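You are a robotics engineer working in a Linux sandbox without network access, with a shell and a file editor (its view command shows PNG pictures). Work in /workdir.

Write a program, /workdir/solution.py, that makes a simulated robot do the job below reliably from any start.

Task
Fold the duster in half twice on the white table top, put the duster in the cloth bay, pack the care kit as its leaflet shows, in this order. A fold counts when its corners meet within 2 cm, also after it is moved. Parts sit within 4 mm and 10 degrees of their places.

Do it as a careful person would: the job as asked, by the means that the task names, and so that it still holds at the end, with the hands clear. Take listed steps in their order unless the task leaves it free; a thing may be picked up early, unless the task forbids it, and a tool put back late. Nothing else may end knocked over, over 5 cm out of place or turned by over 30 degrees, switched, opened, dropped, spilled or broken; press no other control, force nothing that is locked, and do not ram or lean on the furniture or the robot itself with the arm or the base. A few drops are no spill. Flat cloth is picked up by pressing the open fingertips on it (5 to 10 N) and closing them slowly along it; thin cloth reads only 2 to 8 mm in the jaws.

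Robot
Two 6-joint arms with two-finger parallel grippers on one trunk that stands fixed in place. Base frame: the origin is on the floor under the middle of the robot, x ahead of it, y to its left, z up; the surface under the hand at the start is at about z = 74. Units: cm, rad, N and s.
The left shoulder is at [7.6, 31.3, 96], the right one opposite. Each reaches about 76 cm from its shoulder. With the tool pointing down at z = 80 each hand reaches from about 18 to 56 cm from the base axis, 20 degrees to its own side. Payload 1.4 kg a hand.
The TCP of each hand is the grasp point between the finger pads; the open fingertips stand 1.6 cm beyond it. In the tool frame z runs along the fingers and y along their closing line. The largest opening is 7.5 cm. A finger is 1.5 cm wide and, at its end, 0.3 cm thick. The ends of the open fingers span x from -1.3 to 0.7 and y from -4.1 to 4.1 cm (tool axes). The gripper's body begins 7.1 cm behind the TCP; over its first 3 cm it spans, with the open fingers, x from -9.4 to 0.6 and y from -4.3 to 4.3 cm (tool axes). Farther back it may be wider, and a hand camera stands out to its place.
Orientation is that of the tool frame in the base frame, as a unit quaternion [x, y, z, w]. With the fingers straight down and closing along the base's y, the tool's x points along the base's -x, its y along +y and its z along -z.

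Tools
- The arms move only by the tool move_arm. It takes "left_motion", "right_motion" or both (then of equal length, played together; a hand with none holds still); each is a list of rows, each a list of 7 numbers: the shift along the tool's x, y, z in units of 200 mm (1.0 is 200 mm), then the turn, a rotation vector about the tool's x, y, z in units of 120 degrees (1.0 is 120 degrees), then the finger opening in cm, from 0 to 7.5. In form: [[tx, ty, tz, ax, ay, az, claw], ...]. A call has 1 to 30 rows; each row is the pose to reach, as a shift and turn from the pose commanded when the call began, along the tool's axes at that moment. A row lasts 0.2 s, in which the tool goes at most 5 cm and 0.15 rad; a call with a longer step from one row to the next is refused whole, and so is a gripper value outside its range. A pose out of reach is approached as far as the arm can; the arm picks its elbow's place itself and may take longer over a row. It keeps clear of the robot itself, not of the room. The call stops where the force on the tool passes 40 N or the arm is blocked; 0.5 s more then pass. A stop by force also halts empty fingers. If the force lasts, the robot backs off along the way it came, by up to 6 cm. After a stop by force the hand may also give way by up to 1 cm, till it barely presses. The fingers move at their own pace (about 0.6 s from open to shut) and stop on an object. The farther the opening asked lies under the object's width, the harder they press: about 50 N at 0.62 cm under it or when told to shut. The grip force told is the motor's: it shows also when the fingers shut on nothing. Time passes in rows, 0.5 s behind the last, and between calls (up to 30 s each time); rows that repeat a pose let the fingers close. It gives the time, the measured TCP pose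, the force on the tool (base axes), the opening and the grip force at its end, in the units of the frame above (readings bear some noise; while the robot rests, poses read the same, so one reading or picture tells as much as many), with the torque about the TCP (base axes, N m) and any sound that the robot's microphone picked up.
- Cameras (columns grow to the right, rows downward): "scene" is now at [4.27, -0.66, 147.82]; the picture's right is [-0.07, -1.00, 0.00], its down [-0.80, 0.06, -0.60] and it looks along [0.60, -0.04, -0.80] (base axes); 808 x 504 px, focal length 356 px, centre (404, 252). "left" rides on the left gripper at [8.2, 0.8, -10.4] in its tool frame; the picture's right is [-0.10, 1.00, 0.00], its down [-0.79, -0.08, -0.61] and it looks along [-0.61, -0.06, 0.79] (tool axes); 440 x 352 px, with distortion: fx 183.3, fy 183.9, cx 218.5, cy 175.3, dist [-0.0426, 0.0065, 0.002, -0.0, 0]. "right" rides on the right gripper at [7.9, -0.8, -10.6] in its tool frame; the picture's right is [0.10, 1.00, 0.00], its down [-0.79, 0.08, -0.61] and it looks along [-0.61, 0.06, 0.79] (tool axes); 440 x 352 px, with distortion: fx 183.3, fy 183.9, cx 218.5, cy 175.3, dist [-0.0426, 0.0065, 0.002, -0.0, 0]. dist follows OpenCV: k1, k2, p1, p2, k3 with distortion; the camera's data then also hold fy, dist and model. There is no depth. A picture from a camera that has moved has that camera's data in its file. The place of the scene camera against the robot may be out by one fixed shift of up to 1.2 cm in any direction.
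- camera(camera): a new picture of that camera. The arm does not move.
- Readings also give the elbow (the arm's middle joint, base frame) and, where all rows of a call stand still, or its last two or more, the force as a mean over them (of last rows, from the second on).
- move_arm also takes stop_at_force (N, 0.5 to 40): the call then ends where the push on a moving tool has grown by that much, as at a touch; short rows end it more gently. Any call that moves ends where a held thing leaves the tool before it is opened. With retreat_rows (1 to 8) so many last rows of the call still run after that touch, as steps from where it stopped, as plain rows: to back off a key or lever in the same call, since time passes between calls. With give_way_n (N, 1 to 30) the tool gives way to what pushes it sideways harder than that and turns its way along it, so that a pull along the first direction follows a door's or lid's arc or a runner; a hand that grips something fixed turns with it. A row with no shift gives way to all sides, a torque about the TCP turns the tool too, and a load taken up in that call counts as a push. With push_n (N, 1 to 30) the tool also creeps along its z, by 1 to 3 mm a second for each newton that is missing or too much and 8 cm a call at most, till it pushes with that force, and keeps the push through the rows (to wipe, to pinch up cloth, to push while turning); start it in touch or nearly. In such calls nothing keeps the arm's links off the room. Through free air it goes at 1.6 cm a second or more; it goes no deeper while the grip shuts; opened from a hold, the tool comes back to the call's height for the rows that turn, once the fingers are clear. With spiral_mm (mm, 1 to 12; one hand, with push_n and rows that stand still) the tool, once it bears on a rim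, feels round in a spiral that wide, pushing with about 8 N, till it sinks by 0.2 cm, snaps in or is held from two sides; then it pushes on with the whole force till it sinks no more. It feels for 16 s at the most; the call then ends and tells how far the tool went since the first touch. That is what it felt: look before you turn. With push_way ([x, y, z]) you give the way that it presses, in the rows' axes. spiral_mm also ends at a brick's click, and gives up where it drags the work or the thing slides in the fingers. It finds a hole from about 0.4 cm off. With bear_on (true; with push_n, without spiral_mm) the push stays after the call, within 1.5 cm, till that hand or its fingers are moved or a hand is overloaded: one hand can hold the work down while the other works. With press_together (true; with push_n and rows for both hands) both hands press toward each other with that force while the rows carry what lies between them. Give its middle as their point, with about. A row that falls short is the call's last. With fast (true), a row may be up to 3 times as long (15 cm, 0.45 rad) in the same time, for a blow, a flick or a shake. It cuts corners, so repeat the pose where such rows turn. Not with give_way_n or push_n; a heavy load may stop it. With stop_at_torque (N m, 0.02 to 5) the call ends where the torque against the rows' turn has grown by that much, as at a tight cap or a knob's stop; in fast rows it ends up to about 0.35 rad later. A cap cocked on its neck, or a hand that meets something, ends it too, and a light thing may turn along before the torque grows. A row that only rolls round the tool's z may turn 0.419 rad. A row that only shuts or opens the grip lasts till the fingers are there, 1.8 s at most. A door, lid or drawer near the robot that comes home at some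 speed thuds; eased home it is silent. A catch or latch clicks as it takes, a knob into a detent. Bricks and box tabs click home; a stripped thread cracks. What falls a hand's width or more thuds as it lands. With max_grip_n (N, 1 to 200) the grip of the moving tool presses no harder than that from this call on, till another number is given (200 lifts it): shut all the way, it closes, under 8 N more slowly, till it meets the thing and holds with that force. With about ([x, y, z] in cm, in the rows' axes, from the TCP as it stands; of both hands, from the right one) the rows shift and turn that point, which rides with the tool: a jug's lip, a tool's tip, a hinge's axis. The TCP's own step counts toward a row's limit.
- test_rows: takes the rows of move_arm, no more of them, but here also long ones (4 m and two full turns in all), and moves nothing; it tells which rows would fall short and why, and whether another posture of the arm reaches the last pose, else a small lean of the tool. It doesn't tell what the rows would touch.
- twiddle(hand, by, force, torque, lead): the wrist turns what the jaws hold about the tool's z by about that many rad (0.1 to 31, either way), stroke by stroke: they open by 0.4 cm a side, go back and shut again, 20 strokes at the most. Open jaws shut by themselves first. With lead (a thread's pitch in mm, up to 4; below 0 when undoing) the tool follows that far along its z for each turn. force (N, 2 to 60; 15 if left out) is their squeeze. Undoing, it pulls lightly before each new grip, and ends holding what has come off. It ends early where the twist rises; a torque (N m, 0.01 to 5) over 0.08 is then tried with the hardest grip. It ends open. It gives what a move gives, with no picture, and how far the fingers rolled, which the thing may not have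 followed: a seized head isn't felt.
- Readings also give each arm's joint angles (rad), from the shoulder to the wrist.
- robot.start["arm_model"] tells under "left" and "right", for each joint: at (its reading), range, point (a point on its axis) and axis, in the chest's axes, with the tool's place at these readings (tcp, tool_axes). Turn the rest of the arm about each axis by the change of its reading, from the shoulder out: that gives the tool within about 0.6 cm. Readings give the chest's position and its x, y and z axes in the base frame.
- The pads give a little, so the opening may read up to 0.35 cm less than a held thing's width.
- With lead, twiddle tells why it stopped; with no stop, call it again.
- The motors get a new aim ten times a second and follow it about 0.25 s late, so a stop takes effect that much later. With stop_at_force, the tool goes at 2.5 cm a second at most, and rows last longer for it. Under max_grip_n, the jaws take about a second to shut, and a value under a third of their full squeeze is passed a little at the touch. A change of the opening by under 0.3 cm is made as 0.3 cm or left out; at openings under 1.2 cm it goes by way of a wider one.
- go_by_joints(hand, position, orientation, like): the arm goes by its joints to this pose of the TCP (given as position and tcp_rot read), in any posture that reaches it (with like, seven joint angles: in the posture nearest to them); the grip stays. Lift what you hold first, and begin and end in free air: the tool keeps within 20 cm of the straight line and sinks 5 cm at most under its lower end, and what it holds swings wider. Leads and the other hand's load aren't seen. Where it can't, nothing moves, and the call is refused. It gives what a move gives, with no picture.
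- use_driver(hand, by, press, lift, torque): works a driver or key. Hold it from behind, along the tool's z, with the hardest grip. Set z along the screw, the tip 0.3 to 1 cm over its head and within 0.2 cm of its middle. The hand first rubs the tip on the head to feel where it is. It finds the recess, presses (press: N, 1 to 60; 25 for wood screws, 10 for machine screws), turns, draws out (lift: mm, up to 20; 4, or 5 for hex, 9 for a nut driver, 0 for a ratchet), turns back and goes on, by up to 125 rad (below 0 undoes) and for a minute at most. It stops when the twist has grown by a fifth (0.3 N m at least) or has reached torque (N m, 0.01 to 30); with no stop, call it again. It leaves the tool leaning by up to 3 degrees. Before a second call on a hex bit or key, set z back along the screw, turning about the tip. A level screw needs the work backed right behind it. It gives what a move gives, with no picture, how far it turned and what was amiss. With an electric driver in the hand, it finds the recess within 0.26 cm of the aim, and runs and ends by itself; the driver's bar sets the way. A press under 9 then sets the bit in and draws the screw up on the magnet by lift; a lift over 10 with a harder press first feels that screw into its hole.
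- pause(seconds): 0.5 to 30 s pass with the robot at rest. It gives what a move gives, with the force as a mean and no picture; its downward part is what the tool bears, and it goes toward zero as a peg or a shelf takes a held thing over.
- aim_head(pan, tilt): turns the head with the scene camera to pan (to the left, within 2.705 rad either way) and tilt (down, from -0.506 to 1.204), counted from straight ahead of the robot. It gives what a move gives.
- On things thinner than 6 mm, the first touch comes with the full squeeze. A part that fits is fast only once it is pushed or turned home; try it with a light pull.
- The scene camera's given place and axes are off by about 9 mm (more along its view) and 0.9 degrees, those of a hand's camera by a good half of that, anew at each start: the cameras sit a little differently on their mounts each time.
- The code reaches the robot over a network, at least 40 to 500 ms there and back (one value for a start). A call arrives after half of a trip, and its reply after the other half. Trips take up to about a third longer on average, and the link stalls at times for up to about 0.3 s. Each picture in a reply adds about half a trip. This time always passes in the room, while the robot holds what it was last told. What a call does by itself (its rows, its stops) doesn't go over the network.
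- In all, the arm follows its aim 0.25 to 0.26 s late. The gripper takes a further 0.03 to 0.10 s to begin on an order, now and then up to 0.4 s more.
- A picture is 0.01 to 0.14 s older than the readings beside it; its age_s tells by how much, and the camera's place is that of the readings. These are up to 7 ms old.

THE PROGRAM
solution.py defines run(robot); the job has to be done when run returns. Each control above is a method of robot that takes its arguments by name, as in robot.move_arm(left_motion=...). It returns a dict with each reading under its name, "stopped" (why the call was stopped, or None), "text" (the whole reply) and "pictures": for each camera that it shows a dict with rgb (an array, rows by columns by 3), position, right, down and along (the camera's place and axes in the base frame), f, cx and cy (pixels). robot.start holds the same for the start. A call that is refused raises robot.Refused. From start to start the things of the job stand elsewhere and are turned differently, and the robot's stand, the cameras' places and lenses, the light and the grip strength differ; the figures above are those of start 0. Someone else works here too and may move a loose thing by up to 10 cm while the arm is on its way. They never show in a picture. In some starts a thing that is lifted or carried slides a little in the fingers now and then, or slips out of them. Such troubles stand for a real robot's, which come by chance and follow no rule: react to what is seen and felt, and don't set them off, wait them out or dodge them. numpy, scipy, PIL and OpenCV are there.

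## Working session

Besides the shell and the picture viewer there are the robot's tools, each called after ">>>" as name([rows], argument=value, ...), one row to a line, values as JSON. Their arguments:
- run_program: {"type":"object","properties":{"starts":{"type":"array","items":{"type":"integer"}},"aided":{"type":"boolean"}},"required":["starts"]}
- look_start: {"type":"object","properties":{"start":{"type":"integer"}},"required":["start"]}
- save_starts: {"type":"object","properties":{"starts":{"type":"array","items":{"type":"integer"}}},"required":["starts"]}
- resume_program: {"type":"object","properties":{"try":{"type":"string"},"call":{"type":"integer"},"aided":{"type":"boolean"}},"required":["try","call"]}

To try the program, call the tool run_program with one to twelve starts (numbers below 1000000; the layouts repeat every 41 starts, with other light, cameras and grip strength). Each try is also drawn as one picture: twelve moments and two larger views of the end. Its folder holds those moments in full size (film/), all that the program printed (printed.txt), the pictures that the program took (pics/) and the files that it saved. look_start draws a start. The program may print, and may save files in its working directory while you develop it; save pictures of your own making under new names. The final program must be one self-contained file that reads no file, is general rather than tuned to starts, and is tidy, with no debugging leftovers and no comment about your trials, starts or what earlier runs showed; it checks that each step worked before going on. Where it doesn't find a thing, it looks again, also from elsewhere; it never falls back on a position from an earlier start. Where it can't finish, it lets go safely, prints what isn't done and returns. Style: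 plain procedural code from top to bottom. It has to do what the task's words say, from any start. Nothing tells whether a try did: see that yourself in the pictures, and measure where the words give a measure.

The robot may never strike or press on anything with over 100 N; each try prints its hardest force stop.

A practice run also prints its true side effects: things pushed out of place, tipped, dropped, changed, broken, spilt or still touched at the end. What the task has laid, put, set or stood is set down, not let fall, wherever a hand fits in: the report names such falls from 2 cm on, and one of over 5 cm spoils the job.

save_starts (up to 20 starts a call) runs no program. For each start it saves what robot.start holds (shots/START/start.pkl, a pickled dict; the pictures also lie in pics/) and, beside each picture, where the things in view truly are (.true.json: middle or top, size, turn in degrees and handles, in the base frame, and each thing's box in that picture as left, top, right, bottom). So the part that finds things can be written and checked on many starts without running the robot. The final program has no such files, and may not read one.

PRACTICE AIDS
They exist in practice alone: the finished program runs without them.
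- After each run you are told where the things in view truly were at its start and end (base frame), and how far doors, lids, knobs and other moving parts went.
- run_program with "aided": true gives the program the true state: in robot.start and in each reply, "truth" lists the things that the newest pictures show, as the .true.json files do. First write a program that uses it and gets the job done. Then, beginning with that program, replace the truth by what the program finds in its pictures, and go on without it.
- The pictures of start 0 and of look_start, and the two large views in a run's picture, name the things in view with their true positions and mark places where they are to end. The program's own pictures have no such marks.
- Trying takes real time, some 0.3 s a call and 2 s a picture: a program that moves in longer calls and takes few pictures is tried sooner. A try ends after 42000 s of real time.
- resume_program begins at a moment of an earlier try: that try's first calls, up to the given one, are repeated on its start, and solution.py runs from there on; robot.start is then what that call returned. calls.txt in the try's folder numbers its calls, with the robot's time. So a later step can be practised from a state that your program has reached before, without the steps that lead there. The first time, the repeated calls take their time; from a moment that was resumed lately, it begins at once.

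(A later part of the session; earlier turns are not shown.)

View /tmp/m.png

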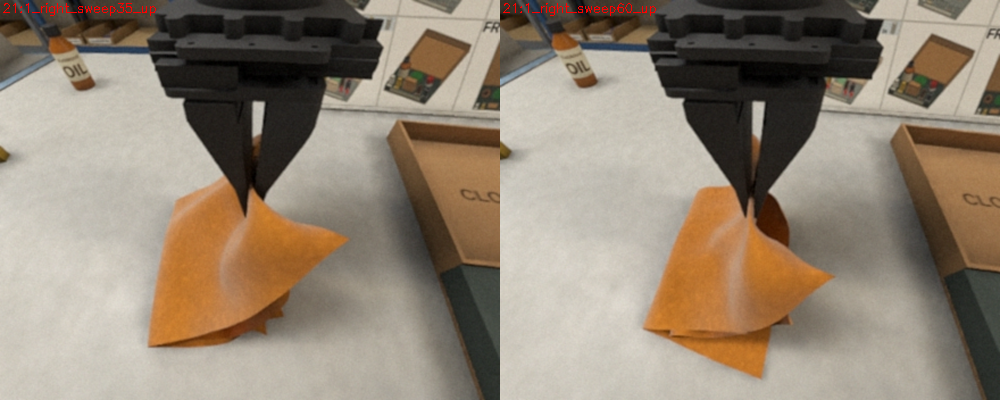

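```bash
cd /workdir; ls; ls dev; wc -l dev/*.py; cat dev/mk.sh; cat dev/a_core.py
```

```text
dev
mont.py
pics
runs
shots
solution.py
start0
summ.py
summ2.py
t1.py
a_core.py
b_cal.py
c_see.py
cl0.py
cl1.py
cl2.py
core0.py
core1.py
crop.py
d_parts.py
dbg0.py
dbg1.py
dbg2.py
dbg3.py
dz.py
e1.py
e10.py
e11.py
e2.py
e3.py
e4.py
e5.py
e6.py
e7.py
e8.py
e9.py
e_cloth.py
e_cloth_old.py
f1.py
g0.py
g1.py
g2.py
g3.py
g4.py
g5.py
k1.py
k10.py
k11.py
k12.py
k2.py
k3.py
k4.py
k5.py
k6.py
k7.py
k8.py
k9.py
m16.py
mk.sh
p1.py
p2.py
p3.py
p4.py
p5.py
p6.py
p7.py
p8.py
show.py
sum.sh
t2.py
t3.py
t4.py
t5.py
t6.py
t7.py
t8.py
t9.py
t_ik.py
tops.py
vis0.py
zoom.py
   381 dev/a_core.py
   155 dev/b_cal.py
   304 dev/c_see.py
    37 dev/cl0.py
   193 dev/cl1.py
   151 dev/cl2.py
   152 dev/core0.py
   268 dev/core1.py
    11 dev/crop.py
   665 dev/d_parts.py
    32 dev/dbg0.py
    39 dev/dbg1.py
    44 dev/dbg2.py
    40 dev/dbg3.py
     7 dev/dz.py
    37 dev/e1.py
    18 dev/e10.py
    18 dev/e11.py
    14 dev/e2.py
     8 dev/e3.py
     7 dev/e4.py
    27 dev/e5.py
    21 dev/e6.py
    31 dev/e7.py
    18 dev/e8.py
    29 dev/e9.py
   510 dev/e_cloth.py
   317 dev/e_cloth_old.py
    48 dev/f1.py
     9 dev/g0.py
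    31 dev/g1.py
    23 dev/g2.py
    19 dev/g3.py
     7 dev/g4.py
    22 dev/g5.py
    29 dev/k1.py
    16 dev/k10.py
    26 dev/k11.py
    23 dev/k12.py
    75 dev/k2.py
    17 dev/k3.py
    15 dev/k4.py
    30 dev/k5.py
    36 dev/k6.py
    43 dev/k7.py
    30 dev/k8.py
    49 dev/k9.py
    11 dev/m16.py
    20 dev/p1.py
    44 dev/p2.py
    19 dev/p3.py
     9 dev/p4.py
    12 dev/p5.py
    20 dev/p6.py
    28 dev/p7.py
    12 dev/p8.py
    19 dev/show.py
    19 dev/t2.py
    70 dev/t3.py
    39 dev/t4.py
    20 dev/t5.py
    42 dev/t6.py
    23 dev/t7.py
    20 dev/t8.py
    13 dev/t9.py
     5 dev/t_ik.py
    21 dev/tops.py
    37 dev/vis0.py
     9 dev/zoom.py
  4594 total
#!/bin/bash
cd /workdir/dev; cat a_core.py b_cal.py c_see.py d_parts.py e_cloth.py dbg2.py dbg3.py "$@" > ../solution.py; python3 -m pyflakes ../solution.py 2>/dev/null | grep -v redefinition | head; python3 -c "import ast;ast.parse(open('../solution.py').read())"
"""Folds the duster twice, puts it in the cloth bay and packs the care kit."""
import math
import re

import cv2
import numpy as np
from scipy.optimize import linear_sum_assignment
from scipy.spatial import cKDTree
from scipy.spatial.transform import Rotation

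# Lengths are in cm and angles in rad. Poses are (position, axes) in the base frame, corrected by the calibration.
TABLE_Z = 74.0
OPEN = 7.5
UP = np.array([0.0, 0.0, 1.0])
SIDE = {"left": 1.0, "right": -1.0}
TIP = np.array([0.0, 0.0, 1.6])
FINGERS_DOWN = np.diag([-1.0, 1.0, -1.0])

# The arms' build: a yaw joint on a column, three pitch joints, a side joint and a roll joint.
# The columns stand on a plate, given by its front left top corner.
BASE = {"left": np.array([6.0, 30.0, 96.0]), "right": np.array([6.0, -30.0, 96.0])}
PLATE = np.array([16.3, 46.0, 86.0])
WRIST_IN_TOOL = np.array([-4.4, 0.0, -16.64])
UPPER, FORE, WRIST_LINK, SHOULDER_OUT, FORE_BEND = 26.4, 25.22, 7.39, 2.0, 0.2404
LOW = np.array([-2.58, -1.53, 0.55, -1.535, -1.535, -2.059])
HIGH = np.array([2.58, 2.05, 3.054, 1.535, 1.535, 2.059])

S = {}


class Failed(Exception):
    """A step could not be done."""


# ---------------------------------------------------------------- geometry

def rot(v):
    return cv2.Rodrigues(np.array(v, float))[0]


def rotvec(m):
    return Rotation.from_matrix(m).as_rotvec()


def norm(v):
    return float(np.linalg.norm(v))


def unit(v):
    v = np.asarray(v, float)
    return v / (np.linalg.norm(v, axis=-1, keepdims=True) + 1e-12)


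def wrap(angle, period=2 * math.pi):
    return (angle + period / 2) % period - period / 2


def at(xy, z):
    return np.array([xy[0], xy[1], z], float)


def heading(angle):
    return np.array([math.cos(angle), math.sin(angle)])


def angle_of(v):
    return math.atan2(v[1], v[0])


def left_of(v):
    return np.array([-v[1], v[0]])


def chain(a, b):
    return a[0] + a[1] @ b[0], a[1] @ b[1]


def inverse(a):
    return -a[1].T @ a[0], a[1].T


def raised(pose, height):
    return pose[0] + UP * height, pose[1]


def turned(pose, angle):
    return pose[0], pose[1] @ rot([0, 0, angle])


def nudged(pose, change):
    return pose[0] + change[:3], rot(change[3:6]) @ pose[1]


def robust_fit(errors, x, spread, scales):
    """Finds the x near zero (within about spread) that makes most of the errors small; scales narrow down."""
    x, spread = np.array(x, float), np.asarray(spread, float)
    for scale in scales:
        error = errors(x)
        slope = np.stack([(errors(x + 1e-5 * step) - error) / 1e-5 for step in np.eye(len(x))], 1)
        change = np.zeros(len(x))
        for _ in range(6):
            weighted = slope.T / (scale ** 2 + (error + slope @ change) ** 2)
            change = -np.linalg.solve(weighted @ slope + np.diag(spread ** -2), weighted @ error + x / spread ** 2)
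        x += change
    return x


# ---------------------------------------------------------------- the arms' kinematics

def tool(yaw=0.0, pitch=0.0, roll=0.0):
    """Fingers down, then leaning towards the heading yaw by pitch; they close across that heading."""
    return rot([0, 0, yaw]) @ rot([0, -pitch, 0]) @ rot([roll, 0, 0]) @ FINGERS_DOWN


def bearing(hand, p):
    return angle_of(np.asarray(p, float)[:2] - BASE[hand][:2])


def wrist_axes(angles):
    return rot([0, angles[0] - math.pi, 0]) @ rot([angles[1], 0, 0]) @ FINGERS_DOWN @ rot([0, 0, angles[2]])


def wrist_angles(hand, p, R):
    local = rot([0, 0, -bearing(hand, p + R @ WRIST_IN_TOOL)]) @ R
    z = local[:, 2]
    link = unit([z[0], 0, z[2]])
    x = np.array([link[2], 0, -link[0]])
    return np.array([math.atan2(link[0], link[2]) % (2 * math.pi), math.asin(np.clip(z[1], -1, 1)),
                     math.atan2(np.cross(x, local[:, 0]) @ z, x @ local[:, 0])])


def wrist_pose(hand, p, angles):
    local = wrist_axes(angles)
    across = -(local @ WRIST_IN_TOOL)[1] / max(norm((p - BASE[hand])[:2]), 1e-6)
    return rot([0, 0, bearing(hand, p) - math.asin(np.clip(across, -1, 1))]) @ local


def joints_for(hand, p, R):
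    w = p + R @ WRIST_IN_TOOL - BASE[hand]
    aim, side, roll = wrist_angles(hand, p, R)
    out = norm(w[:2]) - WRIST_LINK * math.sin(aim) - SHOULDER_OUT
    high = w[2] - WRIST_LINK * math.cos(aim)
    bend = math.acos(np.clip((out ** 2 + high ** 2 - UPPER ** 2 - FORE ** 2) / (2 * UPPER * FORE), -1, 1))
    shoulder = math.atan2(out, high) - math.atan2(FORE * math.sin(bend), UPPER + FORE * math.cos(bend))
    elbow = bend + FORE_BEND
    return np.array([angle_of(w), shoulder, elbow, wrap(aim - shoulder - elbow), side, roll])


def pose_for(hand, q):
    links = ((UPPER, q[1]), (FORE, q[1] + q[2] - FORE_BEND), (WRIST_LINK, q[1] + q[2] + q[3]))
    wrist = [SHOULDER_OUT + sum(size * math.sin(a) for size, a in links), 0,
             sum(size * math.cos(a) for size, a in links)]
    turn = rot([0, 0, q[0]])
    R = turn @ wrist_axes([q[1] + q[2] + q[3], q[4], q[5]])
    return BASE[hand] + turn @ wrist - R @ WRIST_IN_TOOL, R


def true_pose(hand, read):
    """Where the tool really is when the motors read this pose."""
    fix = S["fix"][hand]
    return chain(chain(fix["base"], pose_for(hand, joints_for(hand, *read) + fix["joints"])), fix["tool"])


def motor_joints(hand, p, R):
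    fix = S["fix"][hand]
    return joints_for(hand, *chain(chain(inverse(fix["base"]), (p, R)), inverse(fix["tool"]))) - fix["joints"]


def margin(hand, p, R):
    """How far the nearest joint is from its limit at this pose; below zero it is out of reach."""
    q = motor_joints(hand, p, R)
    return float(min((q - LOW).min(), (HIGH - q).min()))


# ---------------------------------------------------------------- moving

def note(reply):
    S["last"] = reply
    for hand in SIDE:
        S["read"][hand] = (np.array(reply[hand + "_position"], float),
                           Rotation.from_quat(reply[hand + "_tcp_rot"]).as_matrix())
        S["pose"][hand] = true_pose(hand, S["read"][hand])
    return reply


def resync(*hands):
    """Takes the pose that a hand has reached as the one commanded."""
    for hand in hands:
        S["sent"][hand], S["aim"][hand] = S["read"][hand], S["pose"][hand]


def gap(hand):
    return S["last"][hand + "_finger_gap"]


def row_of(step, opening):
    return [float(v) for v in (*step[0] / 20, *rotvec(step[1]) / math.radians(120), opening)]


def play(frames, **options):
    """Runs rows given as {hand: (position, axes, opening)}; tells whether all of them ran in full."""
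    for first in range(0, len(frames), 30):
        chunk = frames[first:first + 30]
        motions, sent = {}, {}
        for hand in chunk[0]:
            motions[hand + "_motion"] = []
            for p, R, opening in (frame[hand] for frame in chunk):
                sent[hand] = pose_for(hand, motor_joints(hand, p, R))
                motions[hand + "_motion"].append(row_of(chain(inverse(S["sent"][hand]), sent[hand]), opening))
        reply = note(S["robot"].move_arm(**motions, **options))
        whole = not reply["stopped"] and "hand out of reach" not in reply["text"]
        for hand, (p, R, opening) in chunk[-1].items():
            S["grip"][hand], S["sent"][hand], S["aim"][hand] = opening, sent[hand], (p, R)
            if not whole or "push_n" in options or norm(p - S["pose"][hand][0]) > 6:
                resync(hand)
        if not whole:
            print("   PLAY", reply["stopped"], [l for l in reply["text"].split("\n") if "out of reach" in l])  # DEV
            return False
    return True


def rows_through(frames, step=4.6):
    """Fills in rows between frames so that no hand passes the limits of a row."""
    last = {hand: S["aim"][hand] for hand in frames[0]}
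    rows = []
    for frame in frames:
        turns = {hand: rotvec(last[hand][1].T @ frame[hand][1]) for hand in frame}
        count = max(1, *(math.ceil(max(norm(frame[hand][0] - last[hand][0]) / step, norm(turns[hand]) / 0.135))
                         for hand in frame))
        for share in np.arange(1, count + 1) / count:
            rows.append({hand: (last[hand][0] + (p - last[hand][0]) * share,
                                last[hand][1] @ rot(turns[hand] * share), opening)
                         for hand, (p, _, opening) in frame.items()})
        last = {hand: frame[hand][:2] for hand in frame}
    return rows


def reachable_pose(hand, p, angles):
    """The pose with these wrist angles, the fingers leaning outwards as much as the reach needs."""
    for lean in np.arange(0, 1.5, 0.02):
        R = wrist_pose(hand, p, angles - [lean, 0, 0])
        if margin(hand, p, R) > 0.02:
            return R
    return wrist_pose(hand, p, angles)


def frames_along(ways, step=4.0):
    """Frames that take each hand through its list of (position, axes); the hands pass their way points together."""
    last = {hand: (S["aim"][hand][0], wrist_angles(hand, *S["aim"][hand])) for hand in ways}
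    frames = []
    for goals in zip(*ways.values()):
        goals = {hand: (p, wrist_angles(hand, p, R)) for hand, (p, R) in zip(ways, goals)}
        count = max(1, *(math.ceil(max(norm(p - last[hand][0]) / step, np.abs(a - last[hand][1]).max() / 0.115))
                         for hand, (p, a) in goals.items()))
        for share in np.arange(1, count + 1) / count:
            frame = {}
            for hand, (p, angles) in goals.items():
                p0, angles0 = last[hand]
                between = p0 + (p - p0) * share
                frame[hand] = (between, reachable_pose(hand, between, angles0 + (angles - angles0) * share),
                               S["grip"][hand])
            frames.append(frame)
        last = goals
    return frames


def travel(ways, step=4.0, **options):
    return play(rows_through(frames_along(ways, step)), **options)


def accepted(hand, poses):
    """Asks the robot whether the hand could take the last two of these poses without meeting the robot itself."""
    steps = (chain(inverse(S["sent"][hand]), pose_for(hand, motor_joints(hand, *pose))) for pose in poses)
    text = S["robot"].test_rows(**{hand + "_motion": [row_of(step, S["grip"][hand]) for step in steps]})["text"]
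    short = re.search(r"fall short: row ([\d, ]+)", text)
    return not short or max(int(row) for row in re.findall(r"\d+", short.group(1))) < len(poses) - 1


def has_room(hand, pose, spare=0.7):
    """Whether the hand keeps clear of the robot's own body at this pose, with some room to spare."""
    p, R = pose
    return p[0] > 30 or accepted(hand, [(p + [10, 0, 8], R), (p + [0, 0, 3], R), (p - [spare, 0, 0], R)])


def with_room(hand, pose):
    """The same pose, moved as far ahead as it takes to clear the robot's own body."""
    return next(moved for moved in ((pose[0] + [ahead, 0, 0], pose[1]) for ahead in range(0, 32, 2))
                if has_room(hand, moved))


def straight(hand, p, R=None, step=3.0, rest=0, **options):
    """Moves in a straight line without changing the lean for the sake of reach."""
    frame = {hand: (np.asarray(p, float), S["aim"][hand][1] if R is None else R, S["grip"][hand])}
    return play(rows_through([frame], step) + [frame] * rest, **options)


def set_grip(hands, openings, **options):
    return play([{hand: (*S["aim"][hand], opening) for hand in hands} for opening in openings], **options)


def park(*hands):
    """Lifts the hands and takes them to the sides, out of the scene camera's way."""
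    ways = {}
    for hand in hands:
        p, R = S["aim"][hand]
        rest = (np.array([22.0, 52.0 * SIDE[hand], 100.0]), tool(0.9 * SIDE[hand], 0.1))
        if norm(p - rest[0]) > 3:
            up = with_room(hand, (at(p, max(p[2], 94.0)), R))
            ways[hand] = [up, (np.array([max(up[0][0], 30.0), up[0][1], up[0][2]]), R) if abs(p[1]) < 44 else up, rest]
    if ways and not travel(ways):
        for hand, way in ways.items():
            travel({hand: [(S["aim"][hand][0] + [6, 0, 3], S["aim"][hand][1]), way[-1]]})


# ---------------------------------------------------------------- cameras

def camera_of(shot):
    axes = np.array([shot["right"], shot["down"], shot["along"]], float).T
    return {"pose": (np.array(shot["position"], float), Rotation.from_matrix(axes).as_matrix()),
            "f": np.array([shot["f"], shot.get("fy", shot["f"])], float),
            "c": np.array([shot["cx"], shot["cy"]], float),
            "dist": np.array(shot.get("dist", np.zeros(5)), float), "rgb": np.asarray(shot["rgb"], np.uint8)}


def raw_picture(name):
    reply = S["robot"].camera(camera=name)
    S["truth"] = {t["name"]: t for t in reply.get("truth", [])}  # DEV
    return dict(camera_of(reply["pictures"][name]), name=name, gap=gap(name) if name in SIDE else None)


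def calibrated(cam):
    """The same picture with the camera's true pose; of a hand's camera also with the tool's pose at that moment."""
    fix = S["fix"][cam["name"]]
    if cam["name"] == "scene":
        return dict(cam, pose=nudged(cam["pose"], fix))
    held_at = true_pose(cam["name"], chain(cam["pose"], inverse(fix["told mount"])))
    return dict(cam, pose=chain(held_at, fix["mount"]), tool=held_at)


def picture(name):
    return calibrated(raw_picture(name))


def distort(xy, k):
    x, y = xy[..., 0], xy[..., 1]
    r2 = np.minimum(x * x + y * y, 3.5)
    radial = 1 + r2 * (k[0] + r2 * (k[1] + r2 * k[4]))
    return np.stack([x * radial + 2 * k[2] * x * y + k[3] * (r2 + 2 * x * x),
                     y * radial + k[2] * (r2 + 2 * y * y) + 2 * k[3] * x * y], -1)


def project(cam, points):
    q = (np.asarray(points, float) - cam["pose"][0]) @ cam["pose"][1]
    return distort(q[..., :2] / np.maximum(q[..., 2:], 0.01), cam["dist"]) * cam["f"] + cam["c"]


def sights(cam, pixels):
    """The unit rays through these pixels in the camera's own axes."""
    seen = (np.asarray(pixels, float) - cam["c"]) / cam["f"]
    xy = seen.copy()
    for _ in range(8):
        xy += seen - distort(xy, cam["dist"])
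    return unit(np.concatenate([xy, np.ones_like(xy[..., :1])], -1))


def on_plane(cam, pixels, z):
    p, R = cam["pose"]
    rays = sights(cam, pixels) @ R.T
    return p + rays * ((z - p[2]) / np.minimum(rays[..., 2], -1e-3))[..., None]


def sample(image, pixels, outside=None):
    """The image's values at these pixels; beyond its border outside, or else the border's."""
    pixels = np.clip(pixels, -1e4, 1e4).astype(np.float32)
    flat = pixels.reshape(-1, 2)
    padded = np.zeros((-(-len(flat) // 256) * 256, 2), np.float32)
    padded[:len(flat)] = flat
    border = cv2.BORDER_REPLICATE if outside is None else cv2.BORDER_CONSTANT
    values = cv2.remap(image, padded.reshape(-1, 256, 2), None, cv2.INTER_LINEAR, borderMode=border,
                       borderValue=[outside or 0] * 4)
    return values.reshape(-1, *image.shape[2:])[:len(flat)].reshape(pixels.shape[:-1] + image.shape[2:])
```

```bash
cd /workdir; cat dev/e_cloth.py
```

```text
# ---------------------------------------------------------------- seeing the duster

CLOTH = 28.5
CLOTH_Z = TABLE_Z + 0.15
SPACING = 0.25


def cloth_mask(view):
    """Which pixels show the orange duster."""
    view = leaving_out(view, [placed(PARTS[name]["edges"][0], pose) for name, pose in S["parts"].items()])
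    red, yellow, _ = np.moveaxis(cv2.GaussianBlur(view["tones"], (0, 0), 0.6), -1, 0)
    core = cv2.morphologyEx(np.uint8((red > 0.27) & (red < 0.72) & (yellow > 0.52)), cv2.MORPH_OPEN, np.ones((2, 2)))
    return cv2.dilate(core, np.ones((5, 5))) * (red + yellow > 0.55) * view["free"]


def cloth_outline(view, middle, reach, z=CLOTH_Z):
    """The duster's outline on the level z within reach of middle, anticlockwise in even steps; or None."""
    steps = np.arange(-reach, reach, 0.125)
    places = np.stack(np.broadcast_arrays(middle[0] + steps, middle[1] + steps[:, None], z), -1)
    on_table = (np.abs(places[..., :2] - S["table"]) < TABLE_HALF + 2).all(-1)
    covered = sample(np.float32(cloth_mask(view)), project(view, places), 0) * on_table
    contours = cv2.findContours(np.uint8(cv2.GaussianBlur(covered, (0, 0), 1.0) > 0.45), cv2.RETR_EXTERNAL,
                                cv2.CHAIN_APPROX_NONE)[0]
    largest = max(contours, key=cv2.contourArea, default=None)
    if largest is None or cv2.contourArea(largest) < 12 * 64:
        return None
    points = places[largest[:, 0, 1], largest[:, 0, 0], :2]
    points = points if cv2.contourArea(largest, oriented=True) > 0 else points[::-1]
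    points = sum(np.roll(points, shift, 0) for shift in (-1, 0, 1)) / 3
    way = np.append(0, np.cumsum(np.linalg.norm(np.diff(points, axis=0), axis=1)))
    return np.stack([np.interp(np.arange(0, way[-1], SPACING), way, column) for column in points.T], 1)


def area_of(outline):
    return cv2.contourArea(np.float32(outline))


def see_cloth(tag=""):
    """The duster's outline from the head; if it does not show there, from the hands that are free."""
    view = look("scene")
    outline = cloth_outline(view, S["zone"] + [14, 0], 45)
    top(tag, view, outline)  # DEV
    for hand in SIDE:
        if outline is None and not any(map(has_cloth, SIDE)):
            views = overviews(at(S["zone"] + [8, 20 * SIDE[hand]], TABLE_Z), hand)
            outlines = [cloth_outline(view, S["zone"] + [14, 0], 45) for view in views]
            outline = max((one for one in outlines if one is not None), key=area_of, default=None)
    if outline is None:
        raise Failed("the duster is not to be found")
    return outline


def corner_at(outline, index):
    """The corner at this point of the outline: its tip, the way into the cloth, and a flaw below 1 if it is square."""
    lines, rough = [], 0.0
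    for way in (1, -1):
        leg = outline[(index + way * np.arange(3, 19)) % len(outline)]
        _, sizes, axes = np.linalg.svd(leg - leg.mean(0), full_matrices=False)
        lines.append((leg.mean(0), axes[0] * np.sign(axes[0] @ (leg[-1] - leg[0]))))
        rough = max(rough, sizes[1] / 4)
    (a, along_a), (b, along_b) = lines
    angle = wrap(angle_of(along_b) - angle_of(along_a))
    tip, inward = outline[index], heading(angle_of(along_a) + angle % (2 * math.pi) / 2)
    if not 0.6 < angle < 2.5:
        return {"tip": tip, "inward": inward, "flaw": 9.0}
    crossing = a + along_a * np.linalg.solve(np.column_stack([along_a, -along_b]), b - a)[0]
    flaw = norm([(angle - math.pi / 2) / 0.5, rough / 0.25, max(0.0, norm(crossing - tip) - 0.2) / 0.9])
    return {"tip": (tip + crossing) / 2 if flaw < 1 else tip, "inward": inward, "flaw": flaw}


def corners_of(outline):
    """The corners at all points where the outline sticks out."""
    ahead, behind = np.roll(outline, -8, 0) - outline, outline - np.roll(outline, 8, 0)
    bend = np.arctan2(behind[:, 0] * ahead[:, 1] - behind[:, 1] * ahead[:, 0], (ahead * behind).sum(1))
    sharpest = np.max([np.roll(bend, shift) for shift in range(-7, 8)], 0)
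    return [dict(corner_at(outline, i), index=i) for i in np.nonzero((bend == sharpest) & (bend > 0.6))[0]]


def whole_edges(outline):
    """The pairs of square corners with a whole edge of the duster between them, as (flaw, left one, right one)."""
    square, edges = [corner for corner in corners_of(outline) if corner["flaw"] < 1.5], []
    for left in square:
        for right in square:
            between = outline[np.arange(left["index"], left["index"] + (right["index"] - left["index"]) % len(outline))
                              % len(outline)]
            length, across = norm(right["tip"] - left["tip"]), left_of(unit(right["tip"] - left["tip"]))
            if CLOTH - 6 < length < CLOTH + 1.5 and len(between) * SPACING < CLOTH + 5:
                crooked = np.abs((between - left["tip"]) @ across).max()
                if crooked < 4:
                    edges.append((left["flaw"] + right["flaw"] + crooked / 2 + abs(length - CLOTH) / 3, left, right))
    return sorted(edges, key=lambda edge: edge[0])


def shift_seen(outline, seen, spot):
    """How far the part of an outline round spot has to be shifted to lie on the outline seen from close by."""
    near = outline[np.linalg.norm(outline - spot, axis=1) < 5.5]
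    shifts = grid((-2.4, -2.4), (2.4, 2.4), 0.12)
    misfit = np.minimum(cKDTree(seen).query(near + shifts[:, None])[0], 0.7) ** 2
    return shifts[np.argmin(misfit.sum(1) / max(len(near), 1) + 0.008 * (shifts ** 2).sum(1))]


def rectangle_of(outline):
    """The rectangle round an outline: its middle, the side's direction nearest to the left, the sizes along and across."""
    middle, sizes, angle = cv2.minAreaRect(np.float32(outline))
    along = heading(wrap(math.radians(angle) - math.pi / 2, math.pi / 2) + math.pi / 2)
    swapped = int(abs(along @ heading(math.radians(angle))) < 0.5)
    return np.array(middle), along, sizes[swapped], sizes[1 - swapped]


# ---------------------------------------------------------------- holding the duster

# A scoop has one fingertip on the table this far outside an edge and the other on the cloth this far inside.
OUTSIDE, DEPTH = 1.2, 4.0


class LostHold(Exception):
    """The duster is not in the fingers as it should be."""


def other_than(hand):
    return "left" if hand == "right" else "right"


def has_cloth(hand):
    return S["grip"][hand] == 0 and gap(hand) > 0.07


def tip_of(hand):
    return placed(TIP, S["pose"][hand])


def holding(hand, spot, height, yaw, pitch=0.3, towards=None):
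    """The pose with the fingertips at this height over spot, leaning outwards as far as the reach needs."""
    tip = at(spot, TABLE_Z + height)
    axis = at(left_of(heading(bearing(hand, spot)) if towards is None else towards), 0)
    for lean in np.arange(0, 1.2, 0.04):
        R = rot(-lean * axis) @ tool(yaw, pitch)
        if margin(hand, tip - R @ TIP, R) > 0.1:
            break
    return tip - R @ TIP, R


def pinching(hand, spot, yaws, pitch=0.0):
    """The first pose with both fingertips on spot, closing across one of yaws and clear of everything; or None."""
    things = obstacles(("duster",))
    for yaw in yaws:
        for lean in sorted(np.arange(-0.5, 0.75, 0.1), key=lambda lean: abs(lean - pitch - 0.01)):
            R = tool(yaw, lean)
            pose = (at(spot, TABLE_Z) - R @ TIP, R)
            if min(margin(hand, *raised(pose, up)) for up in (0, 5)) > 0.08 and \
                    clearance(placed(hand_points(5.5), raised(pose, 0.3)), things) > 0.6 and has_room(hand, pose):
                return pose
    return None


def corner_pinch(hand, corner, inset=2.9, either_way=False):
    """The pose for pinching the duster just inside this corner, closing across its diagonal; or None."""
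    turns = (0, 0.3, -0.3, 0.6, -0.6) + (math.pi,) * either_way
    return pinching(hand, corner["tip"] + inset * corner["inward"], [angle_of(corner["inward"]) + turn for turn in turns])


def press_down(hand, openings, force, sag):
    """Presses the fingertips on what lies under them while the fingers move. The pressed arm gives outwards by sag."""
    p, R = S["aim"][hand]
    back = at(-sag * heading(bearing(hand, p)), 0)
    rows = [{hand: (p + back * np.clip((k - 1) / 4, 0, 1) - UP * 0.04 * (k + 1), R, float(opening))}
            for k, opening in enumerate(openings)]
    return play(rows, push_n=force, push_way=[float(v) for v in R.T @ -UP])


def pinch(hand, pose, opening, force=6):
    """Pinches up the cloth under this pose and lifts it a little. Gives the spot where the fingers came down."""
    S["grip"][hand] = opening
    play(rows_through([{hand: (*raised(pose, up), opening)} for up in (3.0, 1.5, 0.5)], 3.0))
    spot = tip_of(hand)[:2]
    for waits, sag in ((4, 0.018 * norm(spot - BASE[hand][:2])), (1, 0.0), (1, 0.0)):
        opening = min(opening, gap(hand))
        if press_down(hand, [opening] * waits + list(np.arange(opening - 0.4, 0.5, -0.4)) + [0] * 2, force, sag):
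            break
    S["grip"][hand] = 0
    st(hand, "pinch")  # DEV
    got = tip_of(hand)  # DEV
    straight(hand, *raised(S["aim"][hand], 4.0), step=2.0, rest=1)
    resync(hand)
    print("   asked", placed(TIP, pose)[:2], "down", spot - placed(TIP, pose)[:2], "got", got - placed(TIP, pose), "now", tip_of(hand) - placed(TIP, pose), "gap", gap(hand))  # DEV
    return spot


def take_cloth(hand, outline, pose, opening):
    """Pinches the duster as planned on this outline; the hand's camera aims it. Gives the spot on that outline."""
    if pose is None:
        raise LostHold
    planned, S["grip"][hand] = placed(TIP, pose)[:2], opening
    if not go_over(hand, raised(pose, 5.0)):
        raise LostHold
    for wider in (0.0, 0.5, 1.0):
        view = look(hand)
        seen = cloth_outline(view, planned, 9)
        if seen is None or cv2.pointPolygonTest(np.float32(seen), tuple(planned), True) < -3:
            break
        shift = shift_seen(outline, seen, planned)
        keep(view, hand + "_aim", [at(q + shift, CLOTH_Z) for q in outline[::6] if norm(q - planned) < 5.5])  # DEV
        print("take", hand, planned, "shift", shift, near_corner(planned + shift), "opening", opening + wider)  # DEV
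        spot = pinch(hand, (pose[0] + at(shift, 0), pose[1]), min(opening + wider, OPEN))
        if has_cloth(hand):
            keep(look(hand), hand + "_held")  # DEV
            return spot - shift
        S["grip"][hand] = min(opening + wider + 0.5, OPEN)
        straight(hand, *raised(pose, 5.0))
    raise LostHold


def carry_cloth(ways, step=3.0):
    """Takes the hands that hold the duster along their ways."""
    whole = travel(ways, step)
    if not whole and all(map(has_cloth, ways)):
        travel({hand: way[-1:] for hand, way in ways.items()}, step)
    if not all(map(has_cloth, ways)):
        raise LostHold


def abreast(stations, span, yaw, pitch=0.3):
    """The ways of both hands side by side through stations (x from the zone's near end, height)."""
    return {hand: [holding(hand, S["zone"] + [x, side * span / 2], height, -side * yaw, pitch, heading(0))
                   for x, height in stations] for hand, side in SIDE.items()}


def let_go(*hands):
    """Opens the fingers close over the table and lifts them off the cloth."""
    play([{hand: (*raised(S["aim"][hand], 0.05 * k), opening) for hand in hands}
          for k, opening in enumerate([0.6, 1.2, 1.8, 2.4, 3.0, 3.0], 1)])
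    travel({hand: [raised(S["aim"][hand], 7.0)] for hand in hands}, step=2.5)


def stroke_off(hands, outwards):
    """Lets go of a scooped edge, stroking it down flat on the way out."""
    steps = [(0.1, 0.0, 0.7), (0.6, 0.1, 1.3), (1.3, 0.2, 1.9), (2.2, 0.2, 2.2), (3.2, 0.2, 2.2), (4.0, 0.6, 2.2),
             (4.4, 2.0, 2.2), (4.4, 4.5, 2.2), (4.4, 7.0, 2.2)]
    play([{hand: (S["aim"][hand][0] + at(outwards * out, up), S["aim"][hand][1], opening) for hand in hands}
          for out, up, opening in steps])


def lay_aside():
    """After a mishap: lays down in the zone what a hand still holds, and takes the hands away."""
    resync(*SIDE)
    for hand in SIDE:
        if not has_cloth(hand):
            S["grip"][hand] = 3.0
            if S["aim"][hand][0][2] < 97 or abs(S["aim"][hand][0][1]) < 40:
                straight(hand, S["aim"][hand][0] + [0, 6 * SIDE[hand], 6])
            park(hand)
    holders = [hand for hand in SIDE if has_cloth(hand)]
    if len(holders) == 2:
        travel(abreast([(4, 24), (24, 1.5)], max(18.0, norm(tip_of("left") - tip_of("right"))), 1.1))
    elif holders and tip_of(holders[0])[2] > TABLE_Z + 4:
        travel({holders[0]: trailing_way(holders[0])})
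    if holders:
        let_go(*holders)
    park("left", "right")


# ---------------------------------------------------------------- spreading the duster

def trailing_way(hand):
    """A way that lifts the duster off the table and draws it across the zone, so that its farthest corner trails."""
    side, here = SIDE[hand], tip_of(hand)[:2]
    first, last = S["zone"] + [3, -17 * side], S["zone"] + [25, 20 * side]
    way = [(here, 8), (0.6 * here + 0.4 * (S["zone"] + [12, 0]), 28), (first + [5, 6 * side], 40), (first, 40),
           (0.9 * first + 0.1 * last, 35), (0.1 * first + 0.9 * last, 4), (last, 2)]
    return [holding(hand, spot, height, -0.7 * side) for spot, height in way]


def laying(length, end):
    """Stations (way gone, height) that lay out cloth hanging by this length, down to the height end."""
    return [(0, length + 2), (1.5, length - 1.5), (5, length - 2.5), (length + 4 - end, end + 0.5), (length + 6 - end, end)]


def lift_between(length, span, yaw, pitch=0.3):
    """Lifts the duster by both hands till it hangs free over the zone's near end."""
    here = (tip_of("left") + tip_of("right"))[0] / 2 - S["zone"][0]
    carry_cloth(abreast([(0.7 * here, 14), (0, length + 3), (-3, length + 3)], span, yaw, pitch))


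def lay_out(length, yaw):
    """Lifts the duster by both hands, draws it taut between them and lays it down going away from the robot."""
    span = np.clip(norm(tip_of("left") - tip_of("right")) - 2, 17, 20 if yaw < 1 else 28)
    lift_between(length, span, yaw)
    while span - norm(tip_of("left") - tip_of("right")) < 1.2 and span < 42:
        span += 2.5
        carry_cloth(abreast([(-3, length + 3)], span, yaw))
    span = norm(tip_of("left") - tip_of("right"))
    print("taut at", round(span, 1), gap("left"), gap("right"))  # DEV
    carry_cloth(abreast([(x - 3, height) for x, height in laying(length, 2.0)], span, yaw))


def take_an_end(outline):
    """Takes the duster by the end that sticks out most and is in reach. Tells which hand has it."""
    middle = outline.mean(0)
    for end in sorted(corners_of(outline), key=lambda corner: min(corner["flaw"], 2) - norm(corner["tip"] - middle)):
        if end["flaw"] > 1:
            end = dict(end, inward=unit(end["inward"] + unit(middle - end["tip"])))
        for hand in sorted(SIDE, key=lambda hand: norm(end["tip"] - BASE[hand][:2]) + 15 * SIDE[hand] * end["inward"][1]):
            pose = corner_pinch(hand, end, either_way=True)
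            if pose is not None:
                take_cloth(hand, outline, pose, 5.4 if end["flaw"] < 1 else 6.2)
                return hand, end["flaw"] < 1
    raise Failed("the duster lies out of reach")


def untangle(outline):
    """Gets from any heap to a spread duster. Drawn along by one end, it trails a corner; by that corner, the
    opposite one. Held there a little to one side as well, it trails a neighbour of the first corner."""
    hand, _ = take_an_end(outline)
    by_corner = False
    for _ in range(4):
        carry_cloth({hand: trailing_way(hand)}, 3.5)
        outline, held = see_cloth("kite"), tip_of(hand)[:2]
        corner = max(corners_of(outline), key=lambda corner: norm(corner["tip"] - held) - min(corner["flaw"], 2))
        print("kite", hand, by_corner, "length %.1f flaw %.2f gap %.2f" % (norm(corner["tip"] - held), corner["flaw"], gap(hand)), near_corner(held), near_corner(corner["tip"]))  # DEV
        if norm(corner["tip"] - held) > (32.5 if by_corner else 35.5):
            break
        let_go(hand)
        park(hand)
        hand, by_corner = other_than(hand), corner["flaw"] < 1.2
        if not by_corner:
            corner = dict(corner, inward=unit(corner["inward"] + unit(held - corner["tip"])))
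        take_cloth(hand, outline, corner_pinch(hand, corner), 5.4)
    else:
        raise LostHold

    other, axis, flanks = other_than(hand), unit(corner["tip"] - held), []
    for way in (1, -1):
        leg = outline[(corner["index"] + way * np.arange(34, 51)) % len(outline)]
        inward = left_of(unit(leg[-1] - leg[0])) * way
        spot = leg.mean(0) + inward * (DEPTH - OUTSIDE) / 2
        yaws = sorted(angle_of(inward) + np.array([0.5, -0.5]) * math.pi, key=lambda yaw: heading(yaw) @ axis)
        flanks.append((abs((spot - held) @ left_of(axis)), spot, yaws))
    poses = (pinching(other, spot, yaws) for _, spot, yaws in sorted(flanks, key=lambda flank: -flank[0]))
    take_cloth(other, outline, next(filter(None, poses), None), DEPTH + OUTSIDE)
    lay_out(23, 1.1)
    ends = tip_of("left")[:2], tip_of("right")[:2]
    let_go(other)

    outline, held = see_cloth("triangle"), tip_of(hand)[:2]
    corner = max(corners_of(outline),
                 key=lambda corner: (corner["tip"] - held) @ left_of(unit(ends[0] - ends[1])) - 3 * min(corner["flaw"], 2))
    print("apex length %.1f flaw %.2f" % (norm(corner["tip"] - held), corner["flaw"]), near_corner(corner["tip"]))  # DEV
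    if norm(corner["tip"] - held) < 20:
        raise LostHold
    take_cloth(other, outline, corner_pinch(other, corner), 5.4)
    lay_out(26, 0.8)
    let_go("left", "right")


# ---------------------------------------------------------------- folding

# For the first fold the hands face each other over the held edge, this far in from its corners.
FROM_CORNER, FACING, FACING_PITCH = 2.6, math.pi / 2, 0.2
# The way back over the laid half as (distance still to go, height); the hands look again before the last part.
FOLD_OVER, FOLD_DOWN = [(13, 9.5), (9, 8.5), (5.5, 5.8)], [(2.5, 3.2), (0.8, 1.7), (0, 1.1)]


def near_edge(outline, slant):
    """The left and right corner of a whole edge that faces the robot within this slant, or None."""
    return next(((left, right) for _, left, right in whole_edges(outline)
                 if unit(left["tip"] - right["tip"])[1] > math.cos(slant)), None)


def take_edge(outline, left, right, deeper=0.0):
    """Scoops up an edge near both corners. Gives how far from its corner each hand holds it; None if out of reach."""
    plans = {}
    for hand, corner in zip(SIDE, (left, right)):
        leg = outline[(corner["index"] + int(SIDE[hand]) * np.array([4, 22])) % len(outline)]
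        along = unit(unit(leg[1] - leg[0]) + unit(right["tip"] - left["tip"]) * SIDE[hand])
        spot = corner["tip"] + along * FROM_CORNER + left_of(along) * SIDE[hand] * ((DEPTH - OUTSIDE) / 2 + deeper)
        plans[hand] = (pinching(hand, spot, [angle_of(along)], FACING_PITCH), corner["tip"], along)
    if any(pose is None for pose, _, _ in plans.values()):
        return None
    return {hand: (take_cloth(hand, outline, pose, DEPTH + OUTSIDE) - tip) @ along for hand, (pose, tip, along) in plans.items()}


def lay_by_edge(insets, end):
    span = CLOTH - sum(insets.values())
    lift_between(CLOTH - DEPTH + 1, span, FACING, FACING_PITCH)
    carry_cloth(abreast([(x - 3, height) for x, height in laying(CLOTH - DEPTH + 1, end)], span, FACING, FACING_PITCH))


def fold_once(insets):
    """Lays the duster out by the edge that both hands hold and folds it back. Tells whether it lay flat for that."""
    lay_by_edge(insets, 6.0)
    outline = see_cloth("laid")
    edge = near_edge(outline, 0.35)
    print("laid", edge and [(c["tip"], round(c["flaw"], 2), round(norm(at(c["tip"], TABLE_Z) - tip_of(h)), 1)) for h, c in zip(SIDE, edge)])  # DEV
    if edge is None:
        return False
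    corners = {hand: corner["tip"] for hand, corner in zip(SIDE, edge)}
    for stations in (FOLD_OVER, FOLD_DOWN):
        along = unit(corners["left"] - corners["right"])
        ahead = -left_of(along)
        carry_cloth({hand: [holding(hand, corners[hand] - along * side * insets[hand] + ahead * (HELD + rest), height,
                                    angle_of(-along * side), FACING_PITCH, ahead) for rest, height in stations]
                     for hand, side in SIDE.items()}, 2.0)
        for hand in SIDE:
            view = look(hand)
            seen = cloth_outline(view, corners[hand], 9)
            shift = np.zeros(2) if seen is None else shift_seen(outline, seen, corners[hand] - ahead * 2.5)
            print("over", hand, corners[hand], shift, near_corner(corners[hand] + shift), "tip", tip_of(hand), tr())  # DEV
            keep(view, hand + "_over", [at(corners[hand] + shift, CLOTH_Z)])  # DEV
            corners[hand] = corners[hand] + shift * (stations is FOLD_OVER)
    stroke_off(SIDE, -ahead)
    for hand in SIDE: keep(look(hand), hand + "_free")  # DEV
    print("FOLD1", tr(), dists(), pairs(ahead))  # DEV
    return True


HELD = 3.4


def take_right_edge(outline, pitch=0.0):
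    """Scoops up all layers at the middle of the folded duster's right edge. Gives how far from its near end."""
    middle, along, length, _ = rectangle_of(outline)
    ahead = -left_of(along)
    end = outline[((outline - middle) @ along < 3 - length / 2) & (np.abs((outline - middle) @ ahead) < 4)]
    spot = end.mean(0) + along * (DEPTH - OUTSIDE) / 2
    near_side = outline[((outline - middle) @ along < 5 - length / 2)]
    held = take_cloth("right", outline, pinching("right", spot, [angle_of(ahead)], pitch), DEPTH + OUTSIDE)
    return held @ ahead - np.percentile(near_side @ ahead, 10)


def fold_again(outline):
    """Lifts the once folded duster by its right end, lays it out to the left and folds it back."""
    inset = take_right_edge(outline)
    print("inset", inset)  # DEV
    length, here, start = CLOTH - DEPTH + 1, tip_of("right")[:2], S["zone"] + [11, -18]
    way = [(here + [0, 3], 10), ((here + start) / 2 + [0, 2], length), (start, length + 4)]
    carry_cloth({"right": [holding("right", spot, height, 0, 0, heading(0)) for spot, height in way]})
    watch("right", "hang")  # DEV
    corner, ahead = start + [-inset, 5], heading(0)
    way = [(start + [0, y], height) for y, height in laying(length, 6.0)]
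    way += [(corner + [inset, HELD + rest], height) for rest, height in FOLD_OVER[:2]]
    carry_cloth({"right": [holding("right", spot, height, 0, 0, heading(0)) for spot, height in way]}, 2.5)
    for stations in (FOLD_OVER[2:], FOLD_DOWN):
        view = look("right")
        seen = cloth_outline(view, corner + [inset, 0], 14)
        if seen is None:
            raise LostHold
        ends = [max(corners_of(seen), key=lambda one: one["tip"] @ unit([side, -1.5])) for side in (-1, 1)]
        corner, ahead = ends[0]["tip"], unit(ends[1]["tip"] - ends[0]["tip"])
        print("end", [(one["tip"], round(one["flaw"], 2)) for one in ends], near_corner(corner), tr())  # DEV
        keep(view, "right_end", [at(one["tip"], CLOTH_Z) for one in ends])  # DEV
        carry_cloth({"right": [holding("right", corner + ahead * inset + left_of(ahead) * (HELD + rest), height,
                                       angle_of(ahead), 0, ahead) for rest, height in stations]}, 2.0)
    watch("right", "down")  # DEV
    stroke_off(["right"], -left_of(ahead))
    watch("right", "free")  # DEV
    print("FOLD2", tr(), dists(), pairs(ahead))  # DEV


def put_in_bay(outline):
    """Lifts the folded duster by its open right edge and lays it in the bay."""
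    middle, ahead = placed(np.array([BAY_X, 1.0, 0]), S["caddy"])[:2], S["caddy"][1][:2, 0]
    along, yaw, length = left_of(ahead), angle_of(ahead), CLOTH / 2 - HELD
    stations = [(7.5, length + 5), (7.0, length + 1.5), (5.5, length - 1), (HELD - 5, 4.0), (HELD - 7.2, 1.7)]
    pitch = next(pitch for pitch in np.arange(0, 0.7, 0.1) if pitch > 0.55 or min(
        margin("right", at(middle + along * y, TABLE_Z + height) - tool(yaw, pitch) @ TIP, tool(yaw, pitch))
        for y, height in stations) > 0.1)
    take_right_edge(outline, pitch)
    here = tip_of("right")[:2]
    way = [(here + [0, 2], 8), (here + [0, 2], length + 7), (middle + along * 8, length + 7)]
    carry_cloth({"right": [holding("right", spot, height, yaw, pitch, ahead) for spot, height in way]})
    watch("right", "over bay")  # DEV
    carry_cloth({"right": [holding("right", middle + along * y, height, yaw, pitch, ahead) for y, height in stations]}, 1.5)
    watch("right", "down")  # DEV
    stroke_off(["right"], -along)
    watch("right", "free")  # DEV
    print("BAY", tr(), dists(), pairs(ahead))  # DEV


# ---------------------------------------------------------------- the cloth's place

def choose_zone():
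    """The middle of the near end of the patch of table on which the duster is spread."""
    x, y = S["table"]
    S["zone"] = np.array([max(25.0, x - 31), max(y + 1.5, -7.0)])


def in_zone(spots, extra=0.0):
    x, y = (spots - S["zone"]).T
    return (x < 40 + extra) & (y < 25 + extra)


def note_duster(outline):
    (x, y), sizes, angle = cv2.minAreaRect(np.float32(outline))
    S["duster"] = ((np.array([x, y, TABLE_Z]), rot([0, 0, math.radians(angle)])), np.append(sizes, 4.4) / 2, False)


def clear_zone():
    """Stands the parts that are in the duster's way farther to the left."""
    for _ in range(16):
        check_parts()
        extra = {name: 5.0 if name == "bottle" else PARTS[name]["size"][0] / 2 - 1 for name in S["parts"]}
        names = [name for name, pose in S["parts"].items() if in_zone(pose[0][:2], extra[name])]
        names.sort(key=lambda name: (name != "bottle", norm(S["parts"][name][0][:2] - BASE["left"][:2])))
        if not any(shift_part("left", name, S["zone"] + [8, 40], lambda spots: ~in_zone(spots, extra[name] + 1.5))
                   for name in names):
            print("zone left with", names)  # DEV
            break
        park("left")
```

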